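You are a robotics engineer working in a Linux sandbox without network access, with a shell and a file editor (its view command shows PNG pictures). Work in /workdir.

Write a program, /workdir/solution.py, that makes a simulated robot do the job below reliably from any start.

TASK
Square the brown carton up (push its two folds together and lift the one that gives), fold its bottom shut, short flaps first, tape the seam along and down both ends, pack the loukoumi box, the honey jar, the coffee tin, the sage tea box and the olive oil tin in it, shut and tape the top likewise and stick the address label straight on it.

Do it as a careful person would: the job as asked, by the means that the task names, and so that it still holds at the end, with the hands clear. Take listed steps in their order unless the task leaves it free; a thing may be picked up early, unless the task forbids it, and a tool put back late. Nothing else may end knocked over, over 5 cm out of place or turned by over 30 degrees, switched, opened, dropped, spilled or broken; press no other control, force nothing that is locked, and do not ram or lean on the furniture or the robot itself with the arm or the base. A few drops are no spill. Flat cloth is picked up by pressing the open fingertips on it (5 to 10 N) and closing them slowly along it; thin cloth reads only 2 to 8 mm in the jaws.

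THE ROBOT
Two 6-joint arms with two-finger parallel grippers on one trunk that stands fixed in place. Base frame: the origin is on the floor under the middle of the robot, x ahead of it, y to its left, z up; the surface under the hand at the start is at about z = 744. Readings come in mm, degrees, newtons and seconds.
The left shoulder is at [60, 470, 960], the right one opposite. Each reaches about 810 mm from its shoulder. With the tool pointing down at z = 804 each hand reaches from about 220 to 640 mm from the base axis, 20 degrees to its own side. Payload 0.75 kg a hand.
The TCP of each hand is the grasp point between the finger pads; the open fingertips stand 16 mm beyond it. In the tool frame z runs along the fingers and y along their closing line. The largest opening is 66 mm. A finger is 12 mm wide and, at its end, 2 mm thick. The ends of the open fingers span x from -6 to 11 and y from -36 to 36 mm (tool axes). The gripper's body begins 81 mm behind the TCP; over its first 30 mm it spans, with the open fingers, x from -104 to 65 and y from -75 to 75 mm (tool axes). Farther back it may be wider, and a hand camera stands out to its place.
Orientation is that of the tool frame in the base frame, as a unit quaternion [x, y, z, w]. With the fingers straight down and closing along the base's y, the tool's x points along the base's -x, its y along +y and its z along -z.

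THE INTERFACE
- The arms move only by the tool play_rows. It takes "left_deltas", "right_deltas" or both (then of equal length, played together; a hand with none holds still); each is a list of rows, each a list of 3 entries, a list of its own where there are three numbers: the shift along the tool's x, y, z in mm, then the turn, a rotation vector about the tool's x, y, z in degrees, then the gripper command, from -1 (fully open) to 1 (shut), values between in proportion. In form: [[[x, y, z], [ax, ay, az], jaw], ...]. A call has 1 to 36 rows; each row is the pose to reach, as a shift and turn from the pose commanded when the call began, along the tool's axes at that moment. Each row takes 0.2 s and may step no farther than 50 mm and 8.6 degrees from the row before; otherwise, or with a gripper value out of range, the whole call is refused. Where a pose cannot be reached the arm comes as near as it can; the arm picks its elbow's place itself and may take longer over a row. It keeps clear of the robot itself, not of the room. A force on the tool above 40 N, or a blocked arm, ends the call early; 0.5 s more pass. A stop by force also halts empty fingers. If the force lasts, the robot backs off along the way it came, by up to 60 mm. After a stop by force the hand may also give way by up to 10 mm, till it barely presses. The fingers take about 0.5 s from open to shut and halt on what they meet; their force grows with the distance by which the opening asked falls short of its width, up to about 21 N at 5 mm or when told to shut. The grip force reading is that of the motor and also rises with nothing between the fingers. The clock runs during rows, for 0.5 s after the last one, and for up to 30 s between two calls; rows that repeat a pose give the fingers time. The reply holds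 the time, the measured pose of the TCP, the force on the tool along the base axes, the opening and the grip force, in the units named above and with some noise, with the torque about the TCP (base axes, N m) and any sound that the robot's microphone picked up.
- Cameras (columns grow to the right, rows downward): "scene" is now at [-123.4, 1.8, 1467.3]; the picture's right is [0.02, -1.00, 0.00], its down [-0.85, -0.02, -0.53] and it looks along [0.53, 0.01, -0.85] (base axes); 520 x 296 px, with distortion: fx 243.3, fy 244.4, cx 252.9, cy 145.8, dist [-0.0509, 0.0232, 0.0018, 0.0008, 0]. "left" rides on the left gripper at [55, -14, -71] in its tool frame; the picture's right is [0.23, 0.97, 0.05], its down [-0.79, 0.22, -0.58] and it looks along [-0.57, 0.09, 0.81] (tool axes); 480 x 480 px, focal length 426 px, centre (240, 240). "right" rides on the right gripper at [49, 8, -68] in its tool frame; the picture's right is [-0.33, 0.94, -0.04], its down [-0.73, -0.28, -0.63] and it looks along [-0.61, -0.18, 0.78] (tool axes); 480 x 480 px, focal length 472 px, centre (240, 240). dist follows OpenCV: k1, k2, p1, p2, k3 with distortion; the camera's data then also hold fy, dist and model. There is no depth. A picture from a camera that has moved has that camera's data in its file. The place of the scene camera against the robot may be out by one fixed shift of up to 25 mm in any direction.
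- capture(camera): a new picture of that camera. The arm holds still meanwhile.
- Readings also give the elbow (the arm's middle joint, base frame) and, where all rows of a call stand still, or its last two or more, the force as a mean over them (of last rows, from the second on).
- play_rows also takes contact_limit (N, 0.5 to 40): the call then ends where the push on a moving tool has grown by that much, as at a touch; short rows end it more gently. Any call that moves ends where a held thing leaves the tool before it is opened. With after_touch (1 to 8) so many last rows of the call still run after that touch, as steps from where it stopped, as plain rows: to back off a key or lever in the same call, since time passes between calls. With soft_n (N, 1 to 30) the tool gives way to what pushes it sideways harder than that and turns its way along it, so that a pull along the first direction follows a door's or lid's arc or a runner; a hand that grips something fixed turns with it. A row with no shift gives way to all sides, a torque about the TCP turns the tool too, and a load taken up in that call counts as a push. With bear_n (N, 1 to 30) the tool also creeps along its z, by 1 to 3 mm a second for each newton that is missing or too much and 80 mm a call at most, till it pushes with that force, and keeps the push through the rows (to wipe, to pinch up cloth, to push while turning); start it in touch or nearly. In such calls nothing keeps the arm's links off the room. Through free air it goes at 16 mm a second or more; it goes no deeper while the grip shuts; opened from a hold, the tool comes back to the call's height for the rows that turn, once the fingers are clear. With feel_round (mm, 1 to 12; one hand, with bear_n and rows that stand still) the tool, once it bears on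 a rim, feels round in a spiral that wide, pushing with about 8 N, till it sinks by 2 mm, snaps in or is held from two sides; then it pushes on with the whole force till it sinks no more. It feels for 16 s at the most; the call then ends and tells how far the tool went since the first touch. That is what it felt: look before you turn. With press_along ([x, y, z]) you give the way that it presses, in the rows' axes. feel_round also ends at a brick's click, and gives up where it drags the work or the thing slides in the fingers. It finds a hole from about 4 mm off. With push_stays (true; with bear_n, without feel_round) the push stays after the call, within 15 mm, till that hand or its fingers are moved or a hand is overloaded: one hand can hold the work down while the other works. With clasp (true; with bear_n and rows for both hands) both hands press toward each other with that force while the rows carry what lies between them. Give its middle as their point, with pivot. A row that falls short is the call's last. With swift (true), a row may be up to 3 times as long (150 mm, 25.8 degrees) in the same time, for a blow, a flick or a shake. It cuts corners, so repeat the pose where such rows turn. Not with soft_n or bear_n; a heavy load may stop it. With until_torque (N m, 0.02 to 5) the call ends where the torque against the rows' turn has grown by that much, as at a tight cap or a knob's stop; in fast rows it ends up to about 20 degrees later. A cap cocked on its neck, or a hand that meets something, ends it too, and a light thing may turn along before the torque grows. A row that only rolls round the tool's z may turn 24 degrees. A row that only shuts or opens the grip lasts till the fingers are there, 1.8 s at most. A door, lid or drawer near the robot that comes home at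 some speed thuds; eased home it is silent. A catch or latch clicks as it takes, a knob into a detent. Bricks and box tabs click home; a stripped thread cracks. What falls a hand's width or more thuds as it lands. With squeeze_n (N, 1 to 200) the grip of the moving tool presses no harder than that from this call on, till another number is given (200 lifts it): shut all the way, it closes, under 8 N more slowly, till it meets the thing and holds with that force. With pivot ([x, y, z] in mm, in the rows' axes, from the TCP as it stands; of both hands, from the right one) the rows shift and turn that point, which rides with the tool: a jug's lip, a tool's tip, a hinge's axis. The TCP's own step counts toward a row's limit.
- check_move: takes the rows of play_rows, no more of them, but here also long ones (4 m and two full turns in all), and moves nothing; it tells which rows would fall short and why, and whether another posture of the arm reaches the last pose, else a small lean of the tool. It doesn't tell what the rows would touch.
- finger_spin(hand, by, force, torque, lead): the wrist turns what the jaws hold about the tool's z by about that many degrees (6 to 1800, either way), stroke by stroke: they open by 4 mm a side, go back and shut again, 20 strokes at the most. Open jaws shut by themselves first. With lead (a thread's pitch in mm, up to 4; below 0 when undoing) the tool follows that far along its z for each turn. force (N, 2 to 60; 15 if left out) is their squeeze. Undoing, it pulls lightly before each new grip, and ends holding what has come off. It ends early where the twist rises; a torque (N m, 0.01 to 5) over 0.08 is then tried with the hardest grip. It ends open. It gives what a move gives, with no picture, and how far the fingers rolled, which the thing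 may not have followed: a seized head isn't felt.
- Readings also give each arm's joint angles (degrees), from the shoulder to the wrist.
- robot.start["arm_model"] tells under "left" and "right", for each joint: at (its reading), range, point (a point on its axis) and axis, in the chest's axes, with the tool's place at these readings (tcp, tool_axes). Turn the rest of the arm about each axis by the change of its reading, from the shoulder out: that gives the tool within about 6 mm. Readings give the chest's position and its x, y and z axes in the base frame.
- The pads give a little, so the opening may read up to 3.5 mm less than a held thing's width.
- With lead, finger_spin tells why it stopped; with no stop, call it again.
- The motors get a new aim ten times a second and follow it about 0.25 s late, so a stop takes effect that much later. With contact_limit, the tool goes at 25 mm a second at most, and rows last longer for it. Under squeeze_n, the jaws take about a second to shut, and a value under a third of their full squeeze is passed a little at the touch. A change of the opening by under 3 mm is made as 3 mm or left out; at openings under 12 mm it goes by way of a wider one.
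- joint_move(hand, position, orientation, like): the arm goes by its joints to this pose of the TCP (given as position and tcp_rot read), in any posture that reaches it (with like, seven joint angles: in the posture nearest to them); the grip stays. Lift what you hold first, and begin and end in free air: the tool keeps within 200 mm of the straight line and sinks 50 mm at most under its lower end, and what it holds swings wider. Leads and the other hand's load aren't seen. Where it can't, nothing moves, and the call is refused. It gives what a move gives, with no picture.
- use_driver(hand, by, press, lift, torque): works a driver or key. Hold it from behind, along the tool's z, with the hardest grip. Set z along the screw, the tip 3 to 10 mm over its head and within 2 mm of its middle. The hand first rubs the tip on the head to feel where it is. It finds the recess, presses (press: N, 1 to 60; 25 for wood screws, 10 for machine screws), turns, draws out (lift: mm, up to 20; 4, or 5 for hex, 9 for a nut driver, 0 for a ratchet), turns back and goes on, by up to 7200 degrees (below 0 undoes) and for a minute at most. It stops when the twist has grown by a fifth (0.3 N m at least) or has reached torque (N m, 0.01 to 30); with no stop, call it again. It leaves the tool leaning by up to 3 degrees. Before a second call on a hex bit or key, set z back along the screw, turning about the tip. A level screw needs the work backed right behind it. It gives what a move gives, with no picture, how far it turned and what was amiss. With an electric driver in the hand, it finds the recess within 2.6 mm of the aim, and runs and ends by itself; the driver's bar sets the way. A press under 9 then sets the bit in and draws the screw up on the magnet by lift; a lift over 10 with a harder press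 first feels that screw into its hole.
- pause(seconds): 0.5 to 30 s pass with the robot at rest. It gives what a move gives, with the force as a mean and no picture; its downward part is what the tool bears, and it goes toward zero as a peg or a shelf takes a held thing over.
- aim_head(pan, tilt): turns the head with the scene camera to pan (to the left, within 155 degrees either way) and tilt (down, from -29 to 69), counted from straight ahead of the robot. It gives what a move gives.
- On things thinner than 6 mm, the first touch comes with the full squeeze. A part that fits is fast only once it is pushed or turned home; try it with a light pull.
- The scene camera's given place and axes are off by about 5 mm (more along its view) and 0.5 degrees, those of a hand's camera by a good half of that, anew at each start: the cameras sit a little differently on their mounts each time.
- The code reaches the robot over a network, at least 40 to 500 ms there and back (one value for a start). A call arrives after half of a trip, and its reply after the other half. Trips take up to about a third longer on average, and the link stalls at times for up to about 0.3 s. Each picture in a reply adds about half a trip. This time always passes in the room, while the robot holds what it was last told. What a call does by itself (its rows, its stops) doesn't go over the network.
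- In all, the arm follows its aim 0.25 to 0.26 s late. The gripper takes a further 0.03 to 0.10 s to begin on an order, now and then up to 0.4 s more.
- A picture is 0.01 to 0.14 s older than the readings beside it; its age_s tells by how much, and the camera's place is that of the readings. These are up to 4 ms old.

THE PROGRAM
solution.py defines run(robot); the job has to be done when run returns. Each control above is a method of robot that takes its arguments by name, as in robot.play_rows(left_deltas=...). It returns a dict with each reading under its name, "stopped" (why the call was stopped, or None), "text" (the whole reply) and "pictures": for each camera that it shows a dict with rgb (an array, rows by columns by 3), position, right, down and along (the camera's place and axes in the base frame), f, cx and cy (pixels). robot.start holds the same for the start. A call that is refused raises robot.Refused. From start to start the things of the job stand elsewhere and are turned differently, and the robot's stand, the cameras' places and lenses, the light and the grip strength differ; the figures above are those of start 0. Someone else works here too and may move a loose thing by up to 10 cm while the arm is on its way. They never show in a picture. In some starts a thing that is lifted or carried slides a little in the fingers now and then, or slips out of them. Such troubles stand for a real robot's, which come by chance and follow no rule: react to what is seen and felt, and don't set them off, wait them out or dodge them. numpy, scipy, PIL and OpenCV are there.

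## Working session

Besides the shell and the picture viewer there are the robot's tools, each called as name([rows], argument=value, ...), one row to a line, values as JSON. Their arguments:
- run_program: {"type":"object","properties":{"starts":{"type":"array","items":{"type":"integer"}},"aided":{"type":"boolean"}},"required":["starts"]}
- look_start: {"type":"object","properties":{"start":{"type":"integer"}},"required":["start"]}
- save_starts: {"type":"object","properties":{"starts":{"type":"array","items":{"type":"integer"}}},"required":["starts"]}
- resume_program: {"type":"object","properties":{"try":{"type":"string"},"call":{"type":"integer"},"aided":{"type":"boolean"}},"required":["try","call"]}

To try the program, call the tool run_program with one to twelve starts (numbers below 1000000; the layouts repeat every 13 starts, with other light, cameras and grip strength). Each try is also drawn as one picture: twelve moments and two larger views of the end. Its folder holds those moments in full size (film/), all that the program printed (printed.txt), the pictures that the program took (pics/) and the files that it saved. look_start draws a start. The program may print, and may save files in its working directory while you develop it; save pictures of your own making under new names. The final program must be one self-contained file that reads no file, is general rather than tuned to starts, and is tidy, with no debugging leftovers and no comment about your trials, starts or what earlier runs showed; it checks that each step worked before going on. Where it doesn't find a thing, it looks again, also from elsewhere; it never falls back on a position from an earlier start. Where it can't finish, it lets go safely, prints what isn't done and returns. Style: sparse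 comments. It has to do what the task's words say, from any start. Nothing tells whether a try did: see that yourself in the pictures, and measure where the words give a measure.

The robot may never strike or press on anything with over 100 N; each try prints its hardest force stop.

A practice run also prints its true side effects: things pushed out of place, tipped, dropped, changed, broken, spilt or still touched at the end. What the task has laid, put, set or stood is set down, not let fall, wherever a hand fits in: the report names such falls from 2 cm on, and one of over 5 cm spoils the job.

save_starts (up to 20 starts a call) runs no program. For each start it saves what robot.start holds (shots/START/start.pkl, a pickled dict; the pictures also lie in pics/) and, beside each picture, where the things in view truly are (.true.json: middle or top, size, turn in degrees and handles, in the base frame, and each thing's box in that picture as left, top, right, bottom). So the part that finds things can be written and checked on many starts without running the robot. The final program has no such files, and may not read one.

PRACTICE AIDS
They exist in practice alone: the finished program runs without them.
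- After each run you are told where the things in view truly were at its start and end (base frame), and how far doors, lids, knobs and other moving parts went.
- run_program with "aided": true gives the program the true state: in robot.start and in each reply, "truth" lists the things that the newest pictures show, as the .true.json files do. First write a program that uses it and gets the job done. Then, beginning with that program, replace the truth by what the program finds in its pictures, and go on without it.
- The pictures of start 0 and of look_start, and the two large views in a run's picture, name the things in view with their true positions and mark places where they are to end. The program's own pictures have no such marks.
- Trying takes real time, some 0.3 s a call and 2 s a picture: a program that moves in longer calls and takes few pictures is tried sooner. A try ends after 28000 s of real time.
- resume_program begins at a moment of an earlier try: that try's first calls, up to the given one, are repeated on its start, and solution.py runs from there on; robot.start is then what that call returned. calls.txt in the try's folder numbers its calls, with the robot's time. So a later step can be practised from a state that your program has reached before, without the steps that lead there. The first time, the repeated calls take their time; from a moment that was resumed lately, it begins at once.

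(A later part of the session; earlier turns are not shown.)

```bash
cd /workdir && ls && wc -l src/*.py && cat mk mkf e1.py e2.py && ls runs | tail -20
```

```text
__pycache__
after
ba.py
cal
design.py
dry.py
e1.py
e2.py
e3.py
e4.py
e5.py
e6.py
e7.py
e8.py
e9.py
ed.py
f7.py
f8.py
fuzz
gs
jq.py
layout.py
lc
lg
lq
lr
maps.py
mk
mkcal.py
mkf
mont.py
off.py
old
par
ph.py
pick.py
pics
rmap.py
runs
sc.py
sce.py
sheet.py
shots
sm
solution.py
src
src_092
src_099
src_105
src_110
st
start0
sv.py
t.py
t1.py
t2.py
t3.py
t4.py
t5.py
t6.py
t7.py
v
zoom.py
   157 src/calib.py
   108 src/carton.py
   175 src/dev.py
    96 src/dev0.py
   314 src/fit.py
   230 src/job.py
   141 src/kin.py
   119 src/label.py
   207 src/motion.py
   186 src/pack.py
   237 src/plan.py
   142 src/shut.py
   305 src/sight.py
   136 src/square.py
   124 src/tape.py
   123 src/turn.py
  2800 total
#!/bin/bash
cd /workdir; cat src/{kin,calib,motion,plan,carton,fit,sight,square,turn,pack,shut,tape,label,job,dev}.py ph.py "$@" > solution.py; python3 -m py_compile solution.py
#!/bin/bash
cd /workdir; cat src/{kin,calib,motion,plan,carton,fit,sight,square,turn,pack,shut,tape,label,job}.py | grep -v -e '# DEV' -e '^ *self.spy()' -e '^ *self.debug(' > solution.py; python3 -m py_compile solution.py; wc -l solution.py
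def main(robot):
    g=Job(robot);g.survey()
    for f in PH: f(g)
    return g
def main(robot):
    g=restore(robot,'112_start178',503)
    g.move(g.right, back(g.right.aim,30,0), back(g.right.aim,40,70))
    g.shut(vec(390,-150,760))
    return g
108_start179
108_start181
109_start171
109_start174
109_start176
109_start178
109_start179
109_start180
110_start178
111_start178
112_start171
112_start176
112_start178
112_start180
112_start182
112_start183
112_start184
112_start185
113_start178
114_start178
```

```bash
cd /workdir && cat src/sight.py
```

```text
# ---------------------------------------------------------------- looking

# Postures from which the hands see the table with their joints spread widely.
SURVEY = {"left": [(-11, -29, 129, 15, 68, -82), (2, 7, 119, 52, 76, -38), (-6, 1, 123, -103, -26, -7),
                   (37, 40, 75, -88, -20, -14), (57, -41, 154, -65, 44, -9), (44, 5, 96, -39, 48, -19),
                   (53, 0, 93, -41, 81, -78), (49, 7, 119, 8, -20, -158), (69, 53, 45, -49, 97, -160),
                   (74, 40, 69, -91, 80, -22), (64, 32, 73, -10, 58, 75), (15, 1, 93, 44, 82, 77)],
          "right": [(-41, 10, 128, 45, 94, -19), (3, -6, 115, -26, 56, -117), (30, 34, 55, 7, 65, -114),
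                    (69, 51, 48, -64, 101, -157), (52, -8, 97, -40, 86, -74), (48, 7, 134, -62, 80, 30),
                    (37, 6, 89, 9, 50, 66), (29, -4, 142, -82, -48, 158), (-15, 1, 130, 78, 48, 135),
                    (8, -10, 102, 46, 82, 78), (-31, -1, 118, 61, 67, 33), (-18, 12, 103, 74, 87, 3)]}


def clear_of_arms(view, arms):
    """The pixels that the robot and what it holds do not cover."""
    mask = np.zeros(view.free.shape, np.uint8)
    for arm in arms:
        centres, radii, _ = arm_balls(arm, arm.true_q, arm.width)
        depth = (centres - view.p) @ view.R[:, 2]
        sizes = (radii + (5 if view.hand == arm.name else 13)) * view.focal[0] / np.maximum(depth, 1)
        for u, size in zip(view.project(centres)[depth > radii + 8], sizes[depth > radii + 8]):
            cv2.circle(mask, tuple(u.round().astype(int).tolist()), int(size) + 1, 1, -1)
    if not view.hand:
        cv2.fillPoly(mask, [view.project([(x, y * side, 830) for x, side in ((155, 1), (-20, -1))
                                          for y in range(-700, 701, 100)]).round().astype(np.int32)], 1)
    return mask == 0


def lid_ahead(thing, views):
    """Of a toppled jar or tin, the lid is the less red end."""
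    if not thing.toppled:
        return thing
    ends = thing.p + (grid((0.43, -0.35), (-0.15, 0, 0.15), [0.48]) * thing.size) @ turn_z(thing.yaw).T
    redder = sum(pick(v.free, v.project(ends)).min() * pick(v.tones[..., 0], v.project(ends)) @ np.repeat([1, -1], 3) for v in views)
    return thing.at(thing.p, thing.yaw + 180 * (redder > 0))


class Sight(Planner):
    def __init__(self, robot):
        super().__init__(robot)
        self.cameras = self.carton = self.gun = self.label = None
        self.tints, self.things, self.moved, self.clutter = {}, {}, set(), np.zeros((0, 2))
        self.sights, self.guesses = [], []

    def look(self, arm=None):
        view = super().look(arm)
        if self.cameras:
            self.cameras.place([view])
            balance(view, *self.tints[view.hand])
        view.free = clear_of_arms(view, self.arms)
        return view

    def tour(self):
        self.table = 744.0
        self.room = {"low": [Box((500, 0, 770), np.eye(3), (900, 2400, 160))],
                     "far": [Box((850, 0, 880), np.eye(3), (420, 2400, 270))]}
        for arm in self.arms:
            self.park(arm, jaw=OPEN)
        self.call("aim_head", pan=-9, tilt=50)
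        views = []
        for arm in self.arms:
            for q in SURVEY[arm.name]:
                self.travel(arm, vec(*q))
                views.append(self.look(arm))
            self.park(arm)
        return views + [self.look()]

    def survey(self):
        views = self.tour()
        found = adjust(views[:-1], feature_tracks(views[:-1]))
        expect(found, "the hand cameras show too little to calibrate the arms")
        self.cameras = Cameras(*found[:2])
        self.take_stock(views)
        for arm in self.arms:
            arm.trim = self.cameras.x[self.cameras.columns(arm.name)]
            self.jump(arm, arm.aim.p, arm.aim.R, arm.solve(arm.aim.p, arm.aim.R, arm.aim_q))

    def take_stock(self, views):
        """Finds the table's colour and all things, and trues the cameras on them."""
        middle = grid(range(330, 720, 8), range(-620, 380, 8), [self.table])
        self.tints = {hand: table_tint([v for v in views if v.hand == hand], middle) for hand in ("left", "right", None)}
        for v in views:
            balance(v, *self.tints[v.hand])
        flat = find(carton_model(Carton((400, -150, self.table + BOARD), turn_z(-90), 2.7), 0.1, height=10), views[::2],
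                    range(-160, 200, 20), range(-140, 160, 20), range(-40, 41, 8), reaches=(35, 25, 18, 12, 8, 5))
        fit([flat], views, (30, 20, 12, 8), self.cameras)
        expect(flat.match > 0.3, "the carton is not to be seen")
        self.table = flat.carton(flat.x).p[2] - BOARD
        rest = without(views, flat.shape(flat.x))
        models = [self.search(name, rest) for name in (GUN, LABEL, *GOODS)]
        models = [m for m in models if m.match > 0.35]
        fit([flat, *models], views, (8, 5, 4, 3), self.cameras)
        self.carton = flat.carton(flat.x)
        self.table = self.carton.p[2] - BOARD
        leaflet = find(leaflet_model(self.table), rest, range(560, 1060, 20), range(-500, 200, 20), range(-24, 25, 12),
                       reaches=(80, 60, 45, 30, 18, 12, 8))
        R = turn_z(leaflet.x[2]) @ turn_y(29)
        self.room = {"leaflet": [Box(vec(*leaflet.x[:2], self.table) + R @ vec(60, 0, 151), R, (140, 450, 320))]}
        for m in models:
            self.note(m.thing(m.x))
        self.map_table(views)
        return flat, leaflet, models  # DEV

    def search(self, name, views, fallen=False):
        """Looks for a thing wherever such a thing may be; with fallen, also for it lying on its side."""
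        def model(size, toppled=False):
            thing = Thing(name, (0, 0, self.table + (75.5 if name == LABEL else size[2] / 2)), 0, size, toppled)
            return thing_model(thing, 0.001 if name in self.things else 0.06)

        size = {GUN: (307, 125, 58), LABEL: (76, 114, 0.2)}.get(name) or GOODS[name][0]
        a, b, h = size = self.things[name].upright().size if name in self.things else size
        if name == GUN:
            return find(model(size), views, range(230, 780, 16), range(-780, -330, 16), range(-84, 109, 12), range(-60, 61, 20))
        if name == LABEL:
            return find(model(size), views, range(350, 800, 10), range(-120, 400, 10), range(-135, -44, 15))
        area = views, range(200, 800, 8), range(-260, 520, 8)
        found = [find(model(size), *area, spins=range(0, 180, 180 if a == b else 30))]
        if fallen and found[0].match < 0.75:
            found += [find(model(side, h > a), *area, spins=range(0, 180, 30))
                      for side in ({(h, a, b), (h, b, a)} if h > a else [(a, h, b)])]
        return max(found, key=lambda m: m.match + 0.08 * (m is found[0]))

    def note(self, thing):
        R = turn_z(thing.yaw)
        self.things[thing.name], self.room[thing.name] = thing, [thing.box()]
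        if thing.name == GUN:
            self.room[GUN] = [Box(thing.p + R @ vec(*at, 0), R, size) for at, size in GUN_BLOCKS]
        if thing.name == LABEL:
            self.room["feeder"] = [Box(thing.p + R @ vec(0, 25.5, -38.5), R, (120, 118, 74))]
        return thing

    def map_table(self, views):
        """Notes the places at which there is no table, or something unknown on it."""
        xs, ys = range(100, 1000, 10), range(-1000, 800, 10)
        places = grid(xs, ys, [self.table])
        seen = np.array([pick(v.free, v.project(places)) * (1 if v.hand else 2) for v in views])
        blue = np.array([pick(painted(v, ("table",)), v.project(places)) for v in views])
        bare = ((seen * blue).sum(0) > 0.4 * seen.sum(0) + 0.1).reshape(len(xs), -1).astype(np.uint8)
        _, parts, stats, _ = cv2.connectedComponentsWithStats(cv2.morphologyEx(bare, cv2.MORPH_OPEN, np.ones((4, 4))))
        large = 1 + np.flatnonzero(stats[1:, 4] > 0.25 * stats[1:, 4].max())
        top = cv2.fillConvexPoly(0 * bare, cv2.convexHull(cv2.findNonZero(np.isin(parts, large).astype(np.uint8))), 1)
        known = (distance(places, self.obstacles() + self.carton.boxes()) < 60).reshape(bare.shape)
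        strange = cv2.morphologyEx(((bare == 0) & ~known).astype(np.uint8), cv2.MORPH_OPEN, np.ones((3, 3)))
        self.clutter = places[((top == 0) | (strange > 0)).ravel(), :2]

    def table_at(self, p):
        return np.linalg.norm(self.clutter - p[:2], axis=1).min() - 5

    def room_at(self, p):
        return min(self.table_at(p), distance(p, self.obstacles()))

    def glance(self, target, radius):
        """Pictures from the head and from each hand that faces the target."""
        views = [self.look()]
        for arm in self.arms:
            to = (target - arm.p) @ arm.R - arm.mount[0]
            if unit(to) @ arm.mount[1][:, 2] > cosd(24 + np.degrees(np.arctan2(radius, norm(to)))):
                views.append(self.look(arm))
        return views

    def others(self, name=None):
        """The shapes of what stands on the table, but for one thing."""
        models = [thing_model(thing) for key, thing in self.things.items() if key != name and key in self.room]
        return [part for m in models for part in m.shape(m.x)]

    def see_carton(self, opening=1.5):
        c = self.carton
        flaps = [0.1 if c.flaps[w, HEAD] > 89.5 or c.opening < 10 else 0.6 + abs(c.flaps[w, HEAD]) / 12 for w in range(4)]
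        model, views = carton_model(c, opening, flaps), without(self.glance(c.middle, 110), self.others())
        best = copy(model)
        fit([best], views, (26, 20, 14, 10, 7, 5, 3))
        if best.match < 0.6:
            span = range(-140, 141, 14)
            best = max(best, find(model, views, span, span, range(-30, 31, 10)), key=lambda m: m.match)
        expect(best.match > 0.45, "the carton is not as expected")
        self.carton, self.sights, self.guesses = best.carton(best.x), views, []
        return self.carton

    def carton_states(self):
        """The states that the carton may be in once it is let go."""
        states = [c for c in (self.carton, *self.guesses) if c]
        for c in states[:1]:
            if not c.lying:
                states += [c.folded(*flaps) for flaps in ((0, 50, 0), (0, 86, 52), (52, 86, 52))]
            elif c.stand > 100:
                states += [c.but(opening=2.7), c.but(opening=33), c.but({(LEFT, HEAD): 36}, 81)]
        return states

    def find_carton(self):
        """After a mishap: which of the states that the carton may be in it is in, and where."""
        found = []
        at, boxes = vec(*self.carton.middle[:2], self.table + 60), [Box((450, -170, self.table), np.eye(3), (440, 500, 540))]
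        hands = [self.look(self.face(arm, at + vec(-70, 250 * arm.side, 330), at, boxes)) for arm in self.arms]
        for arm in self.arms:
            self.park(arm, boxes)
        views, span = without([self.look(), *hands], self.others()), range(-140, 141, 14)
        for c in self.carton_states():
            flaps = [0.1 if c.opening < 10 or min(c.flaps[w, HEAD] for w in range(4)) > 89.5 else 8] * 4
            model = find(carton_model(c, 0.1 + 4 * (c.opening > 10), flaps), views, span, span, range(-40, 41, 10))
            found.append((model.match, model.carton(model.x)))
        match, carton = max(found, key=lambda f: f[0])
        expect(match > 0.45, "the carton is not as expected")
        self.carton, self.guesses = carton, []

    def check_carton(self):
        """Makes sure that nobody has moved the carton, and keeps track of the other things."""
        c, view = self.carton, self.look()
        model = carton_model(c, 0.5, [0.1 + abs(c.flaps[wall, HEAD]) / 20 for wall in range(4)])
        fit([model], without([view], self.others()), (20, 14, 10, 7, 5))
        self.debug("still", 100 * model.match, model.tries, model.x[:3])  # DEV
        expect(model.match > 0.3 and norm(model.x[:3] * [1, 1, 2]) < 10 or model.tries < 40, "the carton has moved")
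        views = without([view], carton_parts(c))
        for name in self.things.keys() & self.room.keys():
            old = thing_model(self.things[name])
            fit([old], views, (6, 5))
            if old.match < 0.3 and old.tries > 14:
                new = self.search(name, without(views, self.others(name)))
                if new.match > 0.5 and new.hits > old.hits + 16 and 12 < norm(new.x[:2] - old.mean[:2]) < 130:
                    self.debug("lost", name, 100 * new.match, new.x[:3], self.things[name].p)  # DEV
                    self.moved.add(self.note(new.thing(new.x)).name)

    def contrast(self, patch, around, weights):
        """How much a patch of the carton (in its axes) stood out in the latest pictures."""
        c, found = self.carton, [0]
        for v in self.sights:
            pixels = [v.project(c.middle + points @ c.R.T) for points in (patch, around)]
            normal = c.R @ (np.sign(patch[0]) * (np.ptp(patch, axis=0) == 0))
            seen = [pick(v.tones @ weights, u)[pick(v.free, u) > 0.99] for u in pixels]
            if unit(v.p - c.middle - c.R @ patch[0]) @ normal > 0.25 and all(len(s) > 0.4 * len(u) for s, u in zip(seen, pixels)):
                found.append(np.median(seen[0]) - np.median(seen[1]))
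        return max(found)

    def see_thing(self, name):
        """Where the thing is now; if it has been moved, the hands have a closer look."""
        if name in self.things.keys() - self.moved and self.in_place(name, without([self.look()], carton_parts(self.carton))):
            return self.note(self.things[name])
        self.moved.discard(name)
        return self.seek(name)

    def in_place(self, name, views, slack=8, least=14):
        """False only where the pictures show that it is not."""
        model = thing_model(self.things[name])
        model.spread[:3] = 8
        fit([model], views, (12, 8, 5))
        return model.match > 0.35 and norm((model.x - model.mean)[:2]) < slack or model.tries < least

    def check_thing(self, name):
        if not self.in_place(name, without(self.glance(self.things[name].p, 30), carton_parts(self.carton)), 10, 24):
            self.moved.add(self.note(self.things[name]).name)
            raise Trouble(f"the {name} has moved")

    def seek(self, name):
        boxes, views = self.carton.boxes() + [Box((500, 0, self.table), np.eye(3), (900, 2000, 160))], []
        self.room.pop(name, None)
        for arm in self.arms:
            self.park(arm, self.carton.boxes(), OPEN)
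        views.append(self.look())
        for sight in ([], [(400, 250), (600, 200)], [(400, -100), (600, -100), (450, -550)]):
            for x, y in sight:
                at = vec(x, y, self.table)
                views.append(self.look(self.face(self.left if y > 0 else self.right, at + vec(-90, 0, 380), at, boxes)))
            model = self.search(name, without(views, carton_parts(self.carton) + self.others(name)), True)
            if model.match > 0.25:
                at = model.thing(model.x).p
                arm = self.left if at[1] > 0 else self.right
                for side in (-40, 40):
                    eye = at + 130 * turn_z(heading(shoulder(arm.name) - at) + side)[:, 0] + 240 * Z
                    views.append(self.look(self.face(arm, eye, at, boxes)))
                self.park(arm, boxes)
                model = self.search(name, without(views, carton_parts(self.carton)), True)
                if model.match > 0.4:
                    return self.note(lid_ahead(model.thing(model.x), views))
        raise Trouble(f"the {name} is not to be seen")

    def confirm(self, arm, thing, slack=12):
        """By how much the thing lies off its noted place, as the hand above it sees it."""
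        model = thing_model(thing)
        model.spread[:3] = 6
        fit([model], without([self.look(arm)], carton_parts(self.carton)), (14, 10, 6, 4, 3))
        seen = self.things[thing.name] = model.thing(model.x)
        if model.match < 0.15 and model.tries > 15 or max(norm(seen.p - thing.p), abs(seen.yaw - thing.yaw)) > slack:
            self.moved.add(self.note(seen).name)
            raise Trouble(f"the {thing.name} has moved")
        return seen.p - thing.p

    def see_gun(self):
        """How the gun hangs in the jaws, but for its droop, which goes when the roller bears."""
        arm = self.right

        def shape(x):
            p, R = hanging(*x)
            p, R = arm.p + arm.R @ p, arm.R @ R
            return gun_parts(p, R) + [p + GUN_PLATE @ R.T]

        model, arm.held = Model(shape, USUAL_HANG, [3, 5, 5, 1], "orange", "red"), []
        model.covered, views = True, [self.look(), self.look(arm)]
        views[1].free = clear_of_arms(views[1], [arm])
        fit([model], views, (26, 20, 14, 10, 7, 5, 3, 2))
        self.hang_gun(*hanging(*model.x[:3]))
        expect(model.match > 0.15 and 15 < arm.width < 30, "the tape gun is not in the hand as expected")

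    def hang_gun(self, p, R):
        self.gun, self.right.held = (p, R), [(*(p + R @ ball[:3]), ball[3]) for ball in GUN_BALLS]
```

```bash
cd /workdir && cat src/tape.py
```

```text
# ---------------------------------------------------------------- taping

class Taping(Shutting):
    def gun_path(self, inward, first, swing):
        """From the gun's place up till it hangs from the jaws, and down; it turns in them while its nose rests on the table."""
        home = self.things[GUN]
        nose = vec(*home.p[:2], self.table) + turn_z(home.yaw) @ (HANDLE + 200 * X)
        near = inward * unit((shoulder("right") - home.p) * [1, 1, 0])
        steps = ((85, 0, 0, first, 0), (40, 0, 0, first, 0), (0, 0, 0, first, 0), (80, 0, 0, (first + 45) / 2, swing / 2),
                 (156, 0, 0, 45, swing), (206, 0, .4, 28, swing), (246, 0, 1, 0, swing),
                 (246, 0, .3, 50, swing), (160, -5, 0, 50, swing), (95, 22, 0, (first + 50) / 2, swing / 2))
        return [Way(nose - (182 + 0.4 * first + draw) * turn_z(home.yaw + turn)[:, 0] + (up + 8 - first / 11) * Z + share * near,
                    leaning(tilt, home.yaw + turn)) for up, draw, share, tilt, turn in steps]

    def take_gun(self):
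        arm = self.right
        home, lying = self.see_thing(GUN), self.room.pop(GUN)
        kinds = grid((0, 50, 100, 160, -50), (45, 35, 25, 12, 0), (0, 20, -20))
        options = [self.gun_path(*kind) for kind in kinds]
        self.gun_ways, q = self.choose(arm, options, self.carton.boxes(), 66, np.abs(kinds - [0, 30, 0]) @ [0.02, 0.07, 0.15])
        self.travel(arm, q[0], self.carton.boxes() + lying, OPEN)
        self.confirm(arm, home, 16)
        ways, self.things[GUN] = self.gun_path(*kinds[options.index(self.gun_ways)]), home
        self.move(arm, ways[1], step=12, free=True)
        self.move(arm, ways[2], step=10)
        self.grasp(arm, "tape gun", 22, 5)
        arm.load, arm.load_at = 2.0, vec(-40, 16, 40)
        self.move(arm, ways[3], self.gun_ways[4], step=8)
        arm.load, arm.load_at = 3.5, vec(0, 16, 125)
        self.move(arm, *self.gun_ways[5:7], step=12)
        self.see_gun()

    def gun_way(self, roller, lean, toward, push=NO_PUSH):
        """The roller at this place, its axis level, the handle leaning toward a heading."""
        p, R = self.gun
        go = turn_z(toward)[:, 0]
        axis = np.cross(Z, go)
        tool = rot(axis, lean) @ np.column_stack([-Z, -go, axis]) @ R.T
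        self.right.push_at = p + R @ ROLLER
        return Way(roller - tool @ self.right.push_at, tool, push=push)

    def swing_gun(self, roller, lean):
        """Brings the roller over the carton with the gun hanging all the way."""
        (p, R), aim, c = self.gun, self.right.aim, self.carton
        nose, _, axis = (aim.R @ R).T
        go = unit(np.cross(axis, Z))
        now = np.r_[aim.p + aim.R @ (p + R @ ROLLER), np.degrees(np.arctan2(-nose @ go, -nose[2])), heading(go)]
        goal = np.r_[roller, lean, now[4] + wrap(c.yaw - now[4])]
        vias = [goal + np.r_[c.R @ vec(s, 10, n), -less, 0] for s, n, less in product((170, 230), (0, -50, -100), (10, 25))]
        options = [[self.gun_way(g[:3], *g[3:]) for g in (*np.linspace(now, via, 6)[1:], *np.linspace(via, goal, 6)[1:])]
                   for via in vias]
        ways, _ = self.choose(self.right, options, c.boxes(), least=-8, here=True)
        self.move(self.right, *ways, step=18, turn=4, free=True)

    def put_gun_back(self):
        arm, ways = self.right, self.gun_ways
        self.move(arm, *ways[6:9], step=14, turn=4)
        arm.load, arm.load_at = 2.0, vec(-40, 16, 40)
        self.move(arm, ways[9], back(ways[2], 0, 2), step=8)
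        arm.load, arm.push_at, arm.held, self.gun = 0.0, np.zeros(3), [], None
        self.jaws(arm, OPEN)
        self.move(arm, back(ways[2], 0, 100))
        self.see_thing(GUN)

    def hold_seam(self):
        c, arm = self.carton, self.left
        kinds = grid((45, 60, 68), (0, 12, 25), (0, 180))
        options = [[tip_at(c.middle + (55 + up) * Z - (90 - 33 * sind(skew)) * c.R[:, 0], leaning(tilt, c.yaw + skew, roll),
                           push=-push * Z) for up, push in ((80, 0), (40, 0), (0, 4), (0, 12))] for tilt, skew, roll in kinds]
        shut = c.folded(90, 90, 90)
        boxes = [c.boxes(), [], [], touched(shut.boxes(), 60)]
        ways = self.approach(arm, options, boxes, OPEN, costs=0.25 * kinds[:, 1], room=8, least=-2)
        self.check_carton()
        self.move(arm, *ways, step=8)
        self.carton = shut
        c = self.see_carton()
        expect(abs((arm.tip - c.middle) @ c.across) < 20, "the left hand does not hold both flaps down")

    def lay_strip(self):
        """Tape from beyond the seam's middle to its right end and down that wall."""
        self.take_gun()
        self.hold_seam()
        c, arm = self.carton, self.right
        a, top = c.R[:, 0], c.middle + 64.5 * Z
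        self.swing_gun(top - 40 * a + 35 * Z, 38)
        self.see_gun()

        def way(s, z, lean, down=0, against=0):
            return self.gun_way(top + s * a + z * Z, lean, c.yaw, -down * Z - against * a)

        def roll(*steps):
            self.move(arm, *[way(*step) for step in steps], step=6, turn=4)

        leans = vec(88, 85, 82, 79)
        options = [[way(128, -1, 52), way(134, -26, lean), way(120, -60, lean)] for lean in leans]
        ways, _ = self.choose(arm, options, costs=88 - leans, mate=False, here=True)
        lean, level, wall = leans[options.index(ways)], 0, 134
        roll((-40, 4, 38))
        for s in (-40, -40, -38, 0, 122):
            roll((s, level, 37.2 - s / 54, 7))
            level -= np.clip(1.3 * (arm.aim.p - arm.p)[2], -1, 3) * (s < 100)
        self.spy()
        roll((128, level / 2 - 1, 52, 4, 1), (137, -8, 74, 1, 1), (139, -26, lean, 1))
        for z in (-26, -28, -39, -50, -60):
            roll((wall, z, lean, 1, 6.5))
            wall -= np.clip(1.3 * (arm.aim.p - arm.p) @ a, -1, 6)
        self.debug(lean, wall, level)
        self.spy()
        roll((160, -59, lean - 5), (175, -60, 30), (235, -45, 15))
        self.move(self.left, back(self.left.aim, 0, 15), back(self.left.aim, 40, 80))
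        self.put_gun_back()
        self.check_strip()

    def check_strip(self):
        c = self.carton
        self.face(self.right, c.middle + c.R @ vec(300, -200, 0), c.middle + c.R @ vec(80, -45, 0), c.boxes())
        self.see_carton()
        patches = [(range(s, s + 40, 3), [-52.5], side * np.arange(5, 11)) for s in (-20, 65) for side in (1, -1)]
        patches.append(([124], range(-33, -20, 2), range(-8, 9, 2)))
        warmth = [self.contrast(grid(s, z, n), grid(s, z, (-62, -54, -46, 46, 54, 62)), [1, -0.5, 0]) for s, z, n in patches]
        self.debug(100 * vec(*warmth))
        expect(min(warmth) > 0.035, "the tape does not lie along the seam and down the end")
```

```bash
cd /workdir && cat src/job.py src/motion.py
```

```text
class Job(Labelling):
    def attempt(self, step, *args, tries=6):
        """Does the step, anew after a mishap.

        Where it finds no room, the hands may pass closer to things; where a mishap recurs, they take other paths."""
        mishaps = self.mishaps = []
        self.lenience = self.whim = 0
        while True:
            try:
                if mishaps:
                    self.let_go()
                    self.find_carton()
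                return step(*args)
            except Trouble as why:
                mishaps.append(re.sub(r"\d", "", str(why)))
                if len(mishaps) == tries:
                    raise
                print(f"Once more, as {why}.")
                self.lenience += 3 * mishaps[-1].startswith("there is no")
                self.whim += 2 * (mishaps[-1] in mishaps[:-1] and "slipped" not in mishaps[-1])

    def let_go(self):
        """Puts back what the hands hold, but for the label, and takes them out of the way."""
        boxes = [box for c in self.carton_states() for box in c.boxes()]
        for arm in self.arms:
            if arm is self.right and self.gun and arm.width > 15:
                self.withdraw(arm, boxes)
                self.put_gun_back()
            arm.load, arm.push_at, arm.held = 0.0, np.zeros(3), label_balls(self.label if arm is self.left else None)
            if not arm.held:
                self.jaws(arm, jaw_for(arm.width + 12), squeeze_n=200)
            self.withdraw(arm, boxes)
        self.gun = None
        for arm in self.arms:
            self.park(arm, boxes, None if arm.held else OPEN)

    def best_place(self, places, steps, fair, patience=40):
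        """Of these places, each with a cost, the one at which the steps can be done best."""
        found = []
        for cost, place in sorted(places, key=lambda place: place[0])[:10 * patience]:
            if len(found) >= patience or any(merit > fair - cost for merit, _ in found):
                break
            with suppress(Trouble):
                rehearsal = Rehearsal(self, self.carton)
                steps(rehearsal, place)
                found.append((rehearsal.merit - cost, place))
        expect(found, "there is no room to work on the carton")
        self.rating = max(found, key=lambda f: f[0])
        return self.rating[1]

    def free_slide(self, goal):
        """Whether the carton can be slid there without meeting anything."""
        c = self.carton
        rim = np.vstack([b.p + (grid((-1, -.5, 0, .5, 1), (-1, 0, 1), [0]) * b.half) @ b.R.T for b in c.boxes()]) - c.middle
        path = np.array([c.middle + t * (goal.middle - c.middle) + rim @ turn_z(t * wrap(goal.yaw - c.yaw)).T
                         for t in np.linspace(0, 1, 5)])
        gaps = np.array([distance(path, [b]).min(1) for b in self.obstacles() if b is not PLATFORM])
        return (gaps >= np.minimum(gaps[:, :1] - 1, 15)).all() and path[-1, :, 0].min() > 165

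    def place_for_squaring(self):
        c, places = self.carton, []
        for dx, dy, yaw in product(range(-140, 141, 20), range(-120, 121, 20), (c.yaw, -84, -93, -102)):
            k = c.moved(c.middle + vec(dx, dy, 0), turn_z(yaw - c.yaw))
            stretch = norm(k.p - 120 * k.R[:, 0] - shoulder("left"))
            if stretch < 740 and all(self.table_at(k.p + k.R @ vec(s, -55, 0)) > 8 for s in (-130, 80, 290)) and self.free_slide(k):
                away = np.hypot(dx, dy) + 3 * abs(yaw - c.yaw)
                places.append((1.5 * (away > 0) + 0.015 * away + 0.05 * max(stretch - 660, 0) + 0.1 * abs(yaw + 92), k))

        def steps(job, place):
            job.carton = place
            job.unfold()
            job.lock()
            if not np.allclose(place.p, c.p):
                self.plan_drag(place)

        return self.best_place(places, steps, -15.5)

    def at_best_spot(self, steps, near=(390, -160), patience=4):
        """Does the steps at the spot for the standing carton where they go best."""
        spots = []
        for x, y in product(range(340, 541, 25), range(-100, -301, -25)):
            p = vec(x, y, self.table + 30)
            room, edge = distance(p, sum(self.room.values(), [])), self.table_at(p)
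            if edge > 95:
                spots.append((0.05 * norm(p[:2] - near) + 0.3 * max(180 - room, 0) + 0.15 * max(145 - edge, 0), p))
        return steps(self, self.attempt(self.best_place, spots, steps, 0, patience))

    def square_up(self):
        for _ in range(5 * (self.carton.opening < 10)):
            goal = self.place_for_squaring()
            if np.allclose(goal.p, self.carton.p):
                break
            self.drag(goal)
        if self.carton.opening < 68:
            self.unfold()
            self.lock()

    def fold(self, spot):
        if self.carton.lying:
            self.stand_up(spot)
            self.fold_left_flap()
            self.let_go_of_flap()
        else:
            self.place(spot)
        if self.carton.flaps[FRONT, HEAD] < 42:
            self.fold_flaps()
        expect(all(self.carton.flaps[wall, HEAD] > (30, 60)[wall % 2] for wall in range(4)), "the flaps are not all folded in")

    def tape(self, spot, slack):
        """The farther to the right the carton stands, the more it is turned to spare the right wrist."""
        spare = max(-175 - spot[1], 0) / 12 + self.lenience
        self.place(spot, max(slack - 3 * spare, 10), FACING - spare)
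        self.lay_strip()

    def turn_over(self, spot):
        if self.carton.stand > 100:
            self.place(spot, 35)
            self.lay_over()

    def set_upright(self, spot):
        if self.carton.lying:
            self.stand_up(spot)
            self.let_go_of_flap()
        self.place(spot, 30)

    def pack_at(self, spot, name):
        self.see_carton()
        self.place(spot, 30)
        self.pack(name)

    def shut(self, spot):
        self.attempt(self.fold, spot)
        self.attempt(self.tape, spot, 30)

    def tape_other_end(self, spot):
        self.carton = self.carton.half_turned()
        self.attempt(self.tape, spot, 12)
        self.attempt(self.turn_over, spot)

    def fill(self, spot):
        self.attempt(self.set_upright, spot)
        for name in GOODS:
            self.attempt(self.pack_at, spot, name)
        self.clasp = max(self.clasp, 11)

    def address(self, spot):
        self.attempt(self.place, spot)
        self.attempt(self.press_label, self.attempt(self.lay_label), tries=3)


class Rehearsal(Job):
    """Plans the steps without moving, to rate a place for the carton."""

    leeway = 0.0

    def __init__(self, job, carton):
        vars(self).update(vars(job), carton=carton, room=dict(job.room), things=dict(job.things), moved=set(),
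                          merit=0.0, ratings={})
        self.left, self.right = self.arms = copy(job.left), copy(job.right)
        for arm in self.arms:
            self.travel(arm, arm.solve(vec(330, 480 * arm.side, 1040), DOWN))

    def attempt(self, step, *args, **how):
        return step(*args)

    def choose(self, *args, **how):
        ways, q = super().choose(*args, **how)
        self.ratings[tuple(q[0])] = self.rating[0] - 1.5
        self.merit += how.get("here", False) * self.rating[0]
        return ways, q

    def travel(self, arm, goal, boxes=(), jaw=None, pace=1.0):
        self.merit += self.ratings.get(tuple(goal), 0)
        _, _, p, R = chain(arm.name, goal)
        self.play({arm: [(Way(p + arm.trim[6:9], R, arm.aim.jaw if jaw is None else jaw), goal, arm.trail, (p, R))]}, {})

    def play(self, rows, options):
        for arm, r in rows.items():
            arm.aim, arm.aim_q, arm.trail, arm.sent = r[-1]
            arm.p, arm.R, arm.width = arm.aim.p, arm.aim.R, 33 * (1 - arm.aim.jaw)

    def grasp(self, arm, name, width, *args):
        self.jaws(arm, jaw_for(width))

    def see_carton(self, *args, **how):
        return self.carton

    def see_thing(self, name):
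        return self.note(self.things[name])

    def confirm(self, *args):
        return np.zeros(3)

    def see_gun(self):
        self.hang_gun(*hanging(*USUAL_HANG))

    def see_label(self, *args):
        return np.zeros(3), 0.0

    def check_carton(self, *args):
        pass

    check_thing = check_strip = check_carton
    spy = check_strip  # DEV


STEPS = {"finding the things": Job.survey,
         "squaring the carton up": lambda job: job.attempt(job.square_up),
         "shutting and taping its bottom": lambda job: job.at_best_spot(Job.shut),
         "taping the bottom's other end": lambda job: job.at_best_spot(Job.tape_other_end),
         "packing": lambda job: job.at_best_spot(Job.fill, (420, -230), 1),
         "shutting and taping its top": lambda job: job.at_best_spot(Job.shut),
         "taping the top's other end": lambda job: job.at_best_spot(Job.tape_other_end),
         "sticking the label on straight": lambda job: job.at_best_spot(Job.address, job.carton.middle[:2])}


def run(robot):
    job, to_do = Job(robot), list(STEPS)
    try:
        while to_do:
            STEPS[to_do[0]](job)
            del to_do[0]
    except Trouble as why:
        print(f"Stopped, as {why}. Not done: {', '.join(to_do)}.")
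        job.label = None
    for _ in range(3):
        with suppress(Trouble):
            return job.let_go()


# ---------------------------------------------------------------- motion

class Trouble(Exception):
    """A step did not work."""


def expect(holds, otherwise):
    if not holds:
        raise Trouble(otherwise)


SAG = vec(0, .17, .09, .75, .48, 1.5)          # degrees per N m of the arm's own weight
GIVE = vec(.7, .25, .2, .9, .7, 2.5)           # degrees per N m of outer load
RUB = vec(.12, .31, .39, .25, .25, .25)        # degrees by which a joint trails
RUB_LOAD = vec(0, .065, .03, 0, 0, 0)
OPEN, SHUT, TIP = -1.0, 1.0, 16.0
DOWN = frame(-Z, x=-X)
NO_PUSH = np.zeros(3)


def jaw_for(width):
    return float(np.clip(1 - width / 33.0, -1, 1))


class Way:
    """A waypoint: the TCP's true pose, the jaw command and the force to exert there."""

    def __init__(self, p, R, jaw=None, push=NO_PUSH):
        self.p, self.R, self.jaw, self.push = np.asarray(p, float), R, jaw, np.asarray(push, float)


def tip_at(point, R, jaw=None, push=NO_PUSH):
    return Way(point - TIP * R[:, 2], R, jaw, push)


class Arm:
    def __init__(self, name, start):
        self.name, self.side = name, SIDE[name]
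        self.trim = np.zeros(len(SPREAD))
        self.read(start)
        camera, R = View(start["pictures"][name]), Rotation.from_quat(start[name + "_tcp_rot"]).as_matrix()
        self.mount = R.T @ (camera.p - start[name + "_position"]), R.T @ camera.R
        self.aim, self.aim_q = Way(self.p, self.R, OPEN), self.q.copy()
        self.sent, self.gripped = None, False
        self.trail, self.bias, self.rub = np.zeros(6), np.zeros(6), RUB.copy()
        self.load, self.load_at, self.push_at, self.held = 0.0, np.zeros(3), np.zeros(3), []

    def read(self, reply):
        n = self.name
        q = np.delete(reply[n + "_joint angles"], 2)
        _, _, p, R = chain(n, q)
        told = Rotation.from_quat(reply[n + "_tcp_rot"]).as_matrix()
        self.q = q + joint_step(n, q, np.r_[reply[n + "_position"] - p, logm(told @ R.T)])
        self.true_q = self.q + joint_error(self.trim, own_weight(n, self.q))
        _, _, p, self.R = chain(n, self.true_q)
        self.p = p + self.trim[6:9]
        self.force, self.width = vec(*reply[n + "_ft_force"]), reply[n + "_grip_width"]

    @property
    def tip(self):
        return self.p + TIP * self.R[:, 2]

    def solve(self, p, R, near=None, slack=1.0):
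        """The posture for this pose that is nearest to near, if it is within the limits."""
        qs = postures(self.name, p - self.trim[6:9], R)
        if near is not None:
            qs = sorted(qs, key=lambda q: np.abs(wrap(q - near)).sum())[:1]
        qs = [q for q in qs if margin(q - self.trim[:6]) >= slack]
        return qs[0] if qs else None

    def learn(self, share):
        """Makes up from now on for a share of what the joints have just missed their aim by."""
        miss = np.clip(joint_step(self.name, self.q, np.r_[self.aim.p - self.p, logm(self.aim.R @ self.R.T)]), -1.2, 1.2)
        self.bias = np.clip(self.bias + share / 2 * miss, -1.2, 1.2)
        self.rub = np.clip(self.rub + share / 2 * miss * self.trail, 0, 1.5)

    def command(self, q, way, trail):
        """The pose to ask for so that the soft joints come to rest at q."""
        weight = own_weight(self.name, q)
        outer = torques(self.name, q, way.p + way.R @ self.load_at, -self.load * Z)
        outer -= torques(self.name, q, way.p + way.R @ self.push_at, way.push)
        asked = q - joint_error(self.trim, weight) - SAG * weight - GIVE * outer + self.bias
        asked += (self.rub + RUB_LOAD * np.abs(weight + outer)) * trail
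        return chain(self.name, np.clip(asked, LIMITS[:, 0] + 0.3, LIMITS[:, 1] - 0.3))[2:]


class Rig:
    def __init__(self, robot):
        self.robot = robot
        self.left, self.right = Arm("left", robot.start), Arm("right", robot.start)
        self.arms = (self.left, self.right)

    def call(self, name, **args):
        try:
            reply = getattr(self.robot, name)(**args)
        except self.robot.Refused as why:
            raise Trouble(f"{name} was refused: {why}")
        if "left_position" in reply:
            for arm in self.arms:
                arm.read(reply)
        return reply

    def jump(self, arm, p, R, q=None):
        """Goes by the joints, through free air."""
        q = arm.solve(p, R) if q is None else q
        if q is None:
            raise Trouble(f"a place is out of the {arm.name} hand's reach")
        way = Way(p, R, arm.aim.jaw)
        trail = np.clip(arm.trail + (q - arm.aim_q) / 0.15, -1, 1)
        self.send(arm, (way, q, trail, arm.command(q, way, trail)))

    def send(self, arm, row):
        _, q, _, (p, R) = row
        reply = self.call("joint_move", hand=arm.name, position=p.tolist(), like=np.insert(q, 2, 0).tolist(),
                          orientation=Rotation.from_matrix(R).as_quat().tolist())
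        arm.aim, arm.aim_q, arm.trail, arm.sent = row
        self.check(reply, [arm])

    def resume(self, arm):
        if arm.sent is None:
            self.jump(arm, arm.aim.p, arm.aim.R, arm.aim_q)

    def check(self, reply, arms):
        why = reply["stopped"] or next((key for key in reply if "out of reach" in key), None)
        if why:
            self.left.sent = self.right.sent = None
            for arm in arms:
                arm.aim, arm.aim_q = Way(arm.p, arm.R, arm.aim.jaw), arm.true_q
            raise Trouble(f"the arm was {why.split(';')[0]}")

    def move(self, arm, *ways, **how):
        self.move_both({arm: ways}, **how)

    def move_both(self, paths, step=25.0, turn=6.0, free=False, **options):
        """Straight lines through the waypoints, which the hands reach together; free: they end touching nothing."""
        for arm in paths:
            self.resume(arm)
        rows = {arm: [(arm.aim, arm.aim_q, arm.trail, arm.sent)] for arm in paths}
        for k in range(max(map(len, paths.values()))):
            legs = {arm: (rows[arm][-1][0], ways[min(k, len(ways) - 1)]) for arm, ways in paths.items()}
            n = max(max(norm(b.p - a.p) / step, norm(logm(a.R.T @ b.R)) / turn, norm(b.push - a.push) / 3, 1)
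                    for a, b in legs.values())
            n = int(np.ceil(n - 1e-6))
            for arm, (a, b) in legs.items():
                spin = logm(a.R.T @ b.R)
                for t in np.arange(1, n + 1) / n:
                    way = Way(a.p + t * (b.p - a.p), a.R @ expm(t * spin), a.jaw if b.jaw is None else b.jaw,
                              a.push + t * (b.push - a.push))
                    _, before, trail, _ = rows[arm][-1]
                    q = arm.solve(way.p, way.R, before)
                    if q is None or np.abs(q - before).max() > 45:
                        raise Trouble(f"a place is out of the {arm.name} hand's reach")
                    trail = np.clip(trail + (q - before) / 0.15, -1, 1)
                    rows[arm].append((way, q, trail, arm.command(q, way, trail)))
        self.play(rows, options)
        for arm in paths if free else ():
            arm.learn(0.85)

    def play(self, rows, options):
        k = 1
        while k < len(next(iter(rows.values()))):
            steps = [(r, r[k][3][0] - r[k - 1][3][0], logm(r[k - 1][3][1].T @ r[k][3][1])) for r in rows.values()]
            if all(norm(shift) < 48 and norm(turn) < 8.3 for _, shift, turn in steps):
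                k += 1
                continue
            for r, shift, turn in steps:
                p, R = r[k - 1][3]
                r.insert(k, (*r[k][:3], (p + shift / 2, R @ expm(turn / 2))))
        total, first = len(next(iter(rows.values()))), 1
        while first < total:
            end = first + 1
            while end < min(total, first + 36) and all(
                    norm(logm(arm.sent[1].T @ r[end][3][1])) < 150 for arm, r in rows.items()):
                end += 1
            deltas = {}
            for arm, r in rows.items():
                p0, R0 = arm.sent
                deltas[arm.name + "_deltas"] = [[(R0.T @ (p - p0)).tolist(), logm(R0.T @ R).tolist(), way.jaw]
                                                for way, _, _, (p, R) in r[first:end]]
            reply = self.call("play_rows", **deltas, **options)
            gave = re.search(r"row (\d+).*held thing left", reply["stopped"] or "")
            if gave and not any(arm.gripped for arm in rows):
                # A flap that gives way between the fingers ends the call like a lost load.
                end = min(end, first + int(gave[1]))
                for arm in self.arms:
                    if arm.sent:
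                        self.send(arm, rows[arm][end - 1] if arm in rows else (arm.aim, arm.aim_q, arm.trail, arm.sent))
            else:
                for arm, r in rows.items():
                    arm.aim, arm.aim_q, arm.trail, arm.sent = r[end - 1]
                self.check(reply, rows)
            first = end

    def jaws(self, arm, jaw, rows=3, **options):
        arm.gripped = False
        self.move(arm, *[Way(arm.aim.p, arm.aim.R, jaw, arm.aim.push)] * rows, **options)

    def grasp(self, arm, name, width, slack, squeeze=200):
        self.jaws(arm, SHUT, 7, squeeze_n=squeeze)
        expect(abs(arm.width - width) < slack, f"missed the {name}")
        arm.gripped = True

    def look(self, arm=None):
        camera = arm.name if arm else "scene"
        return View(self.call("capture", camera=camera)["pictures"][camera], arm)
```

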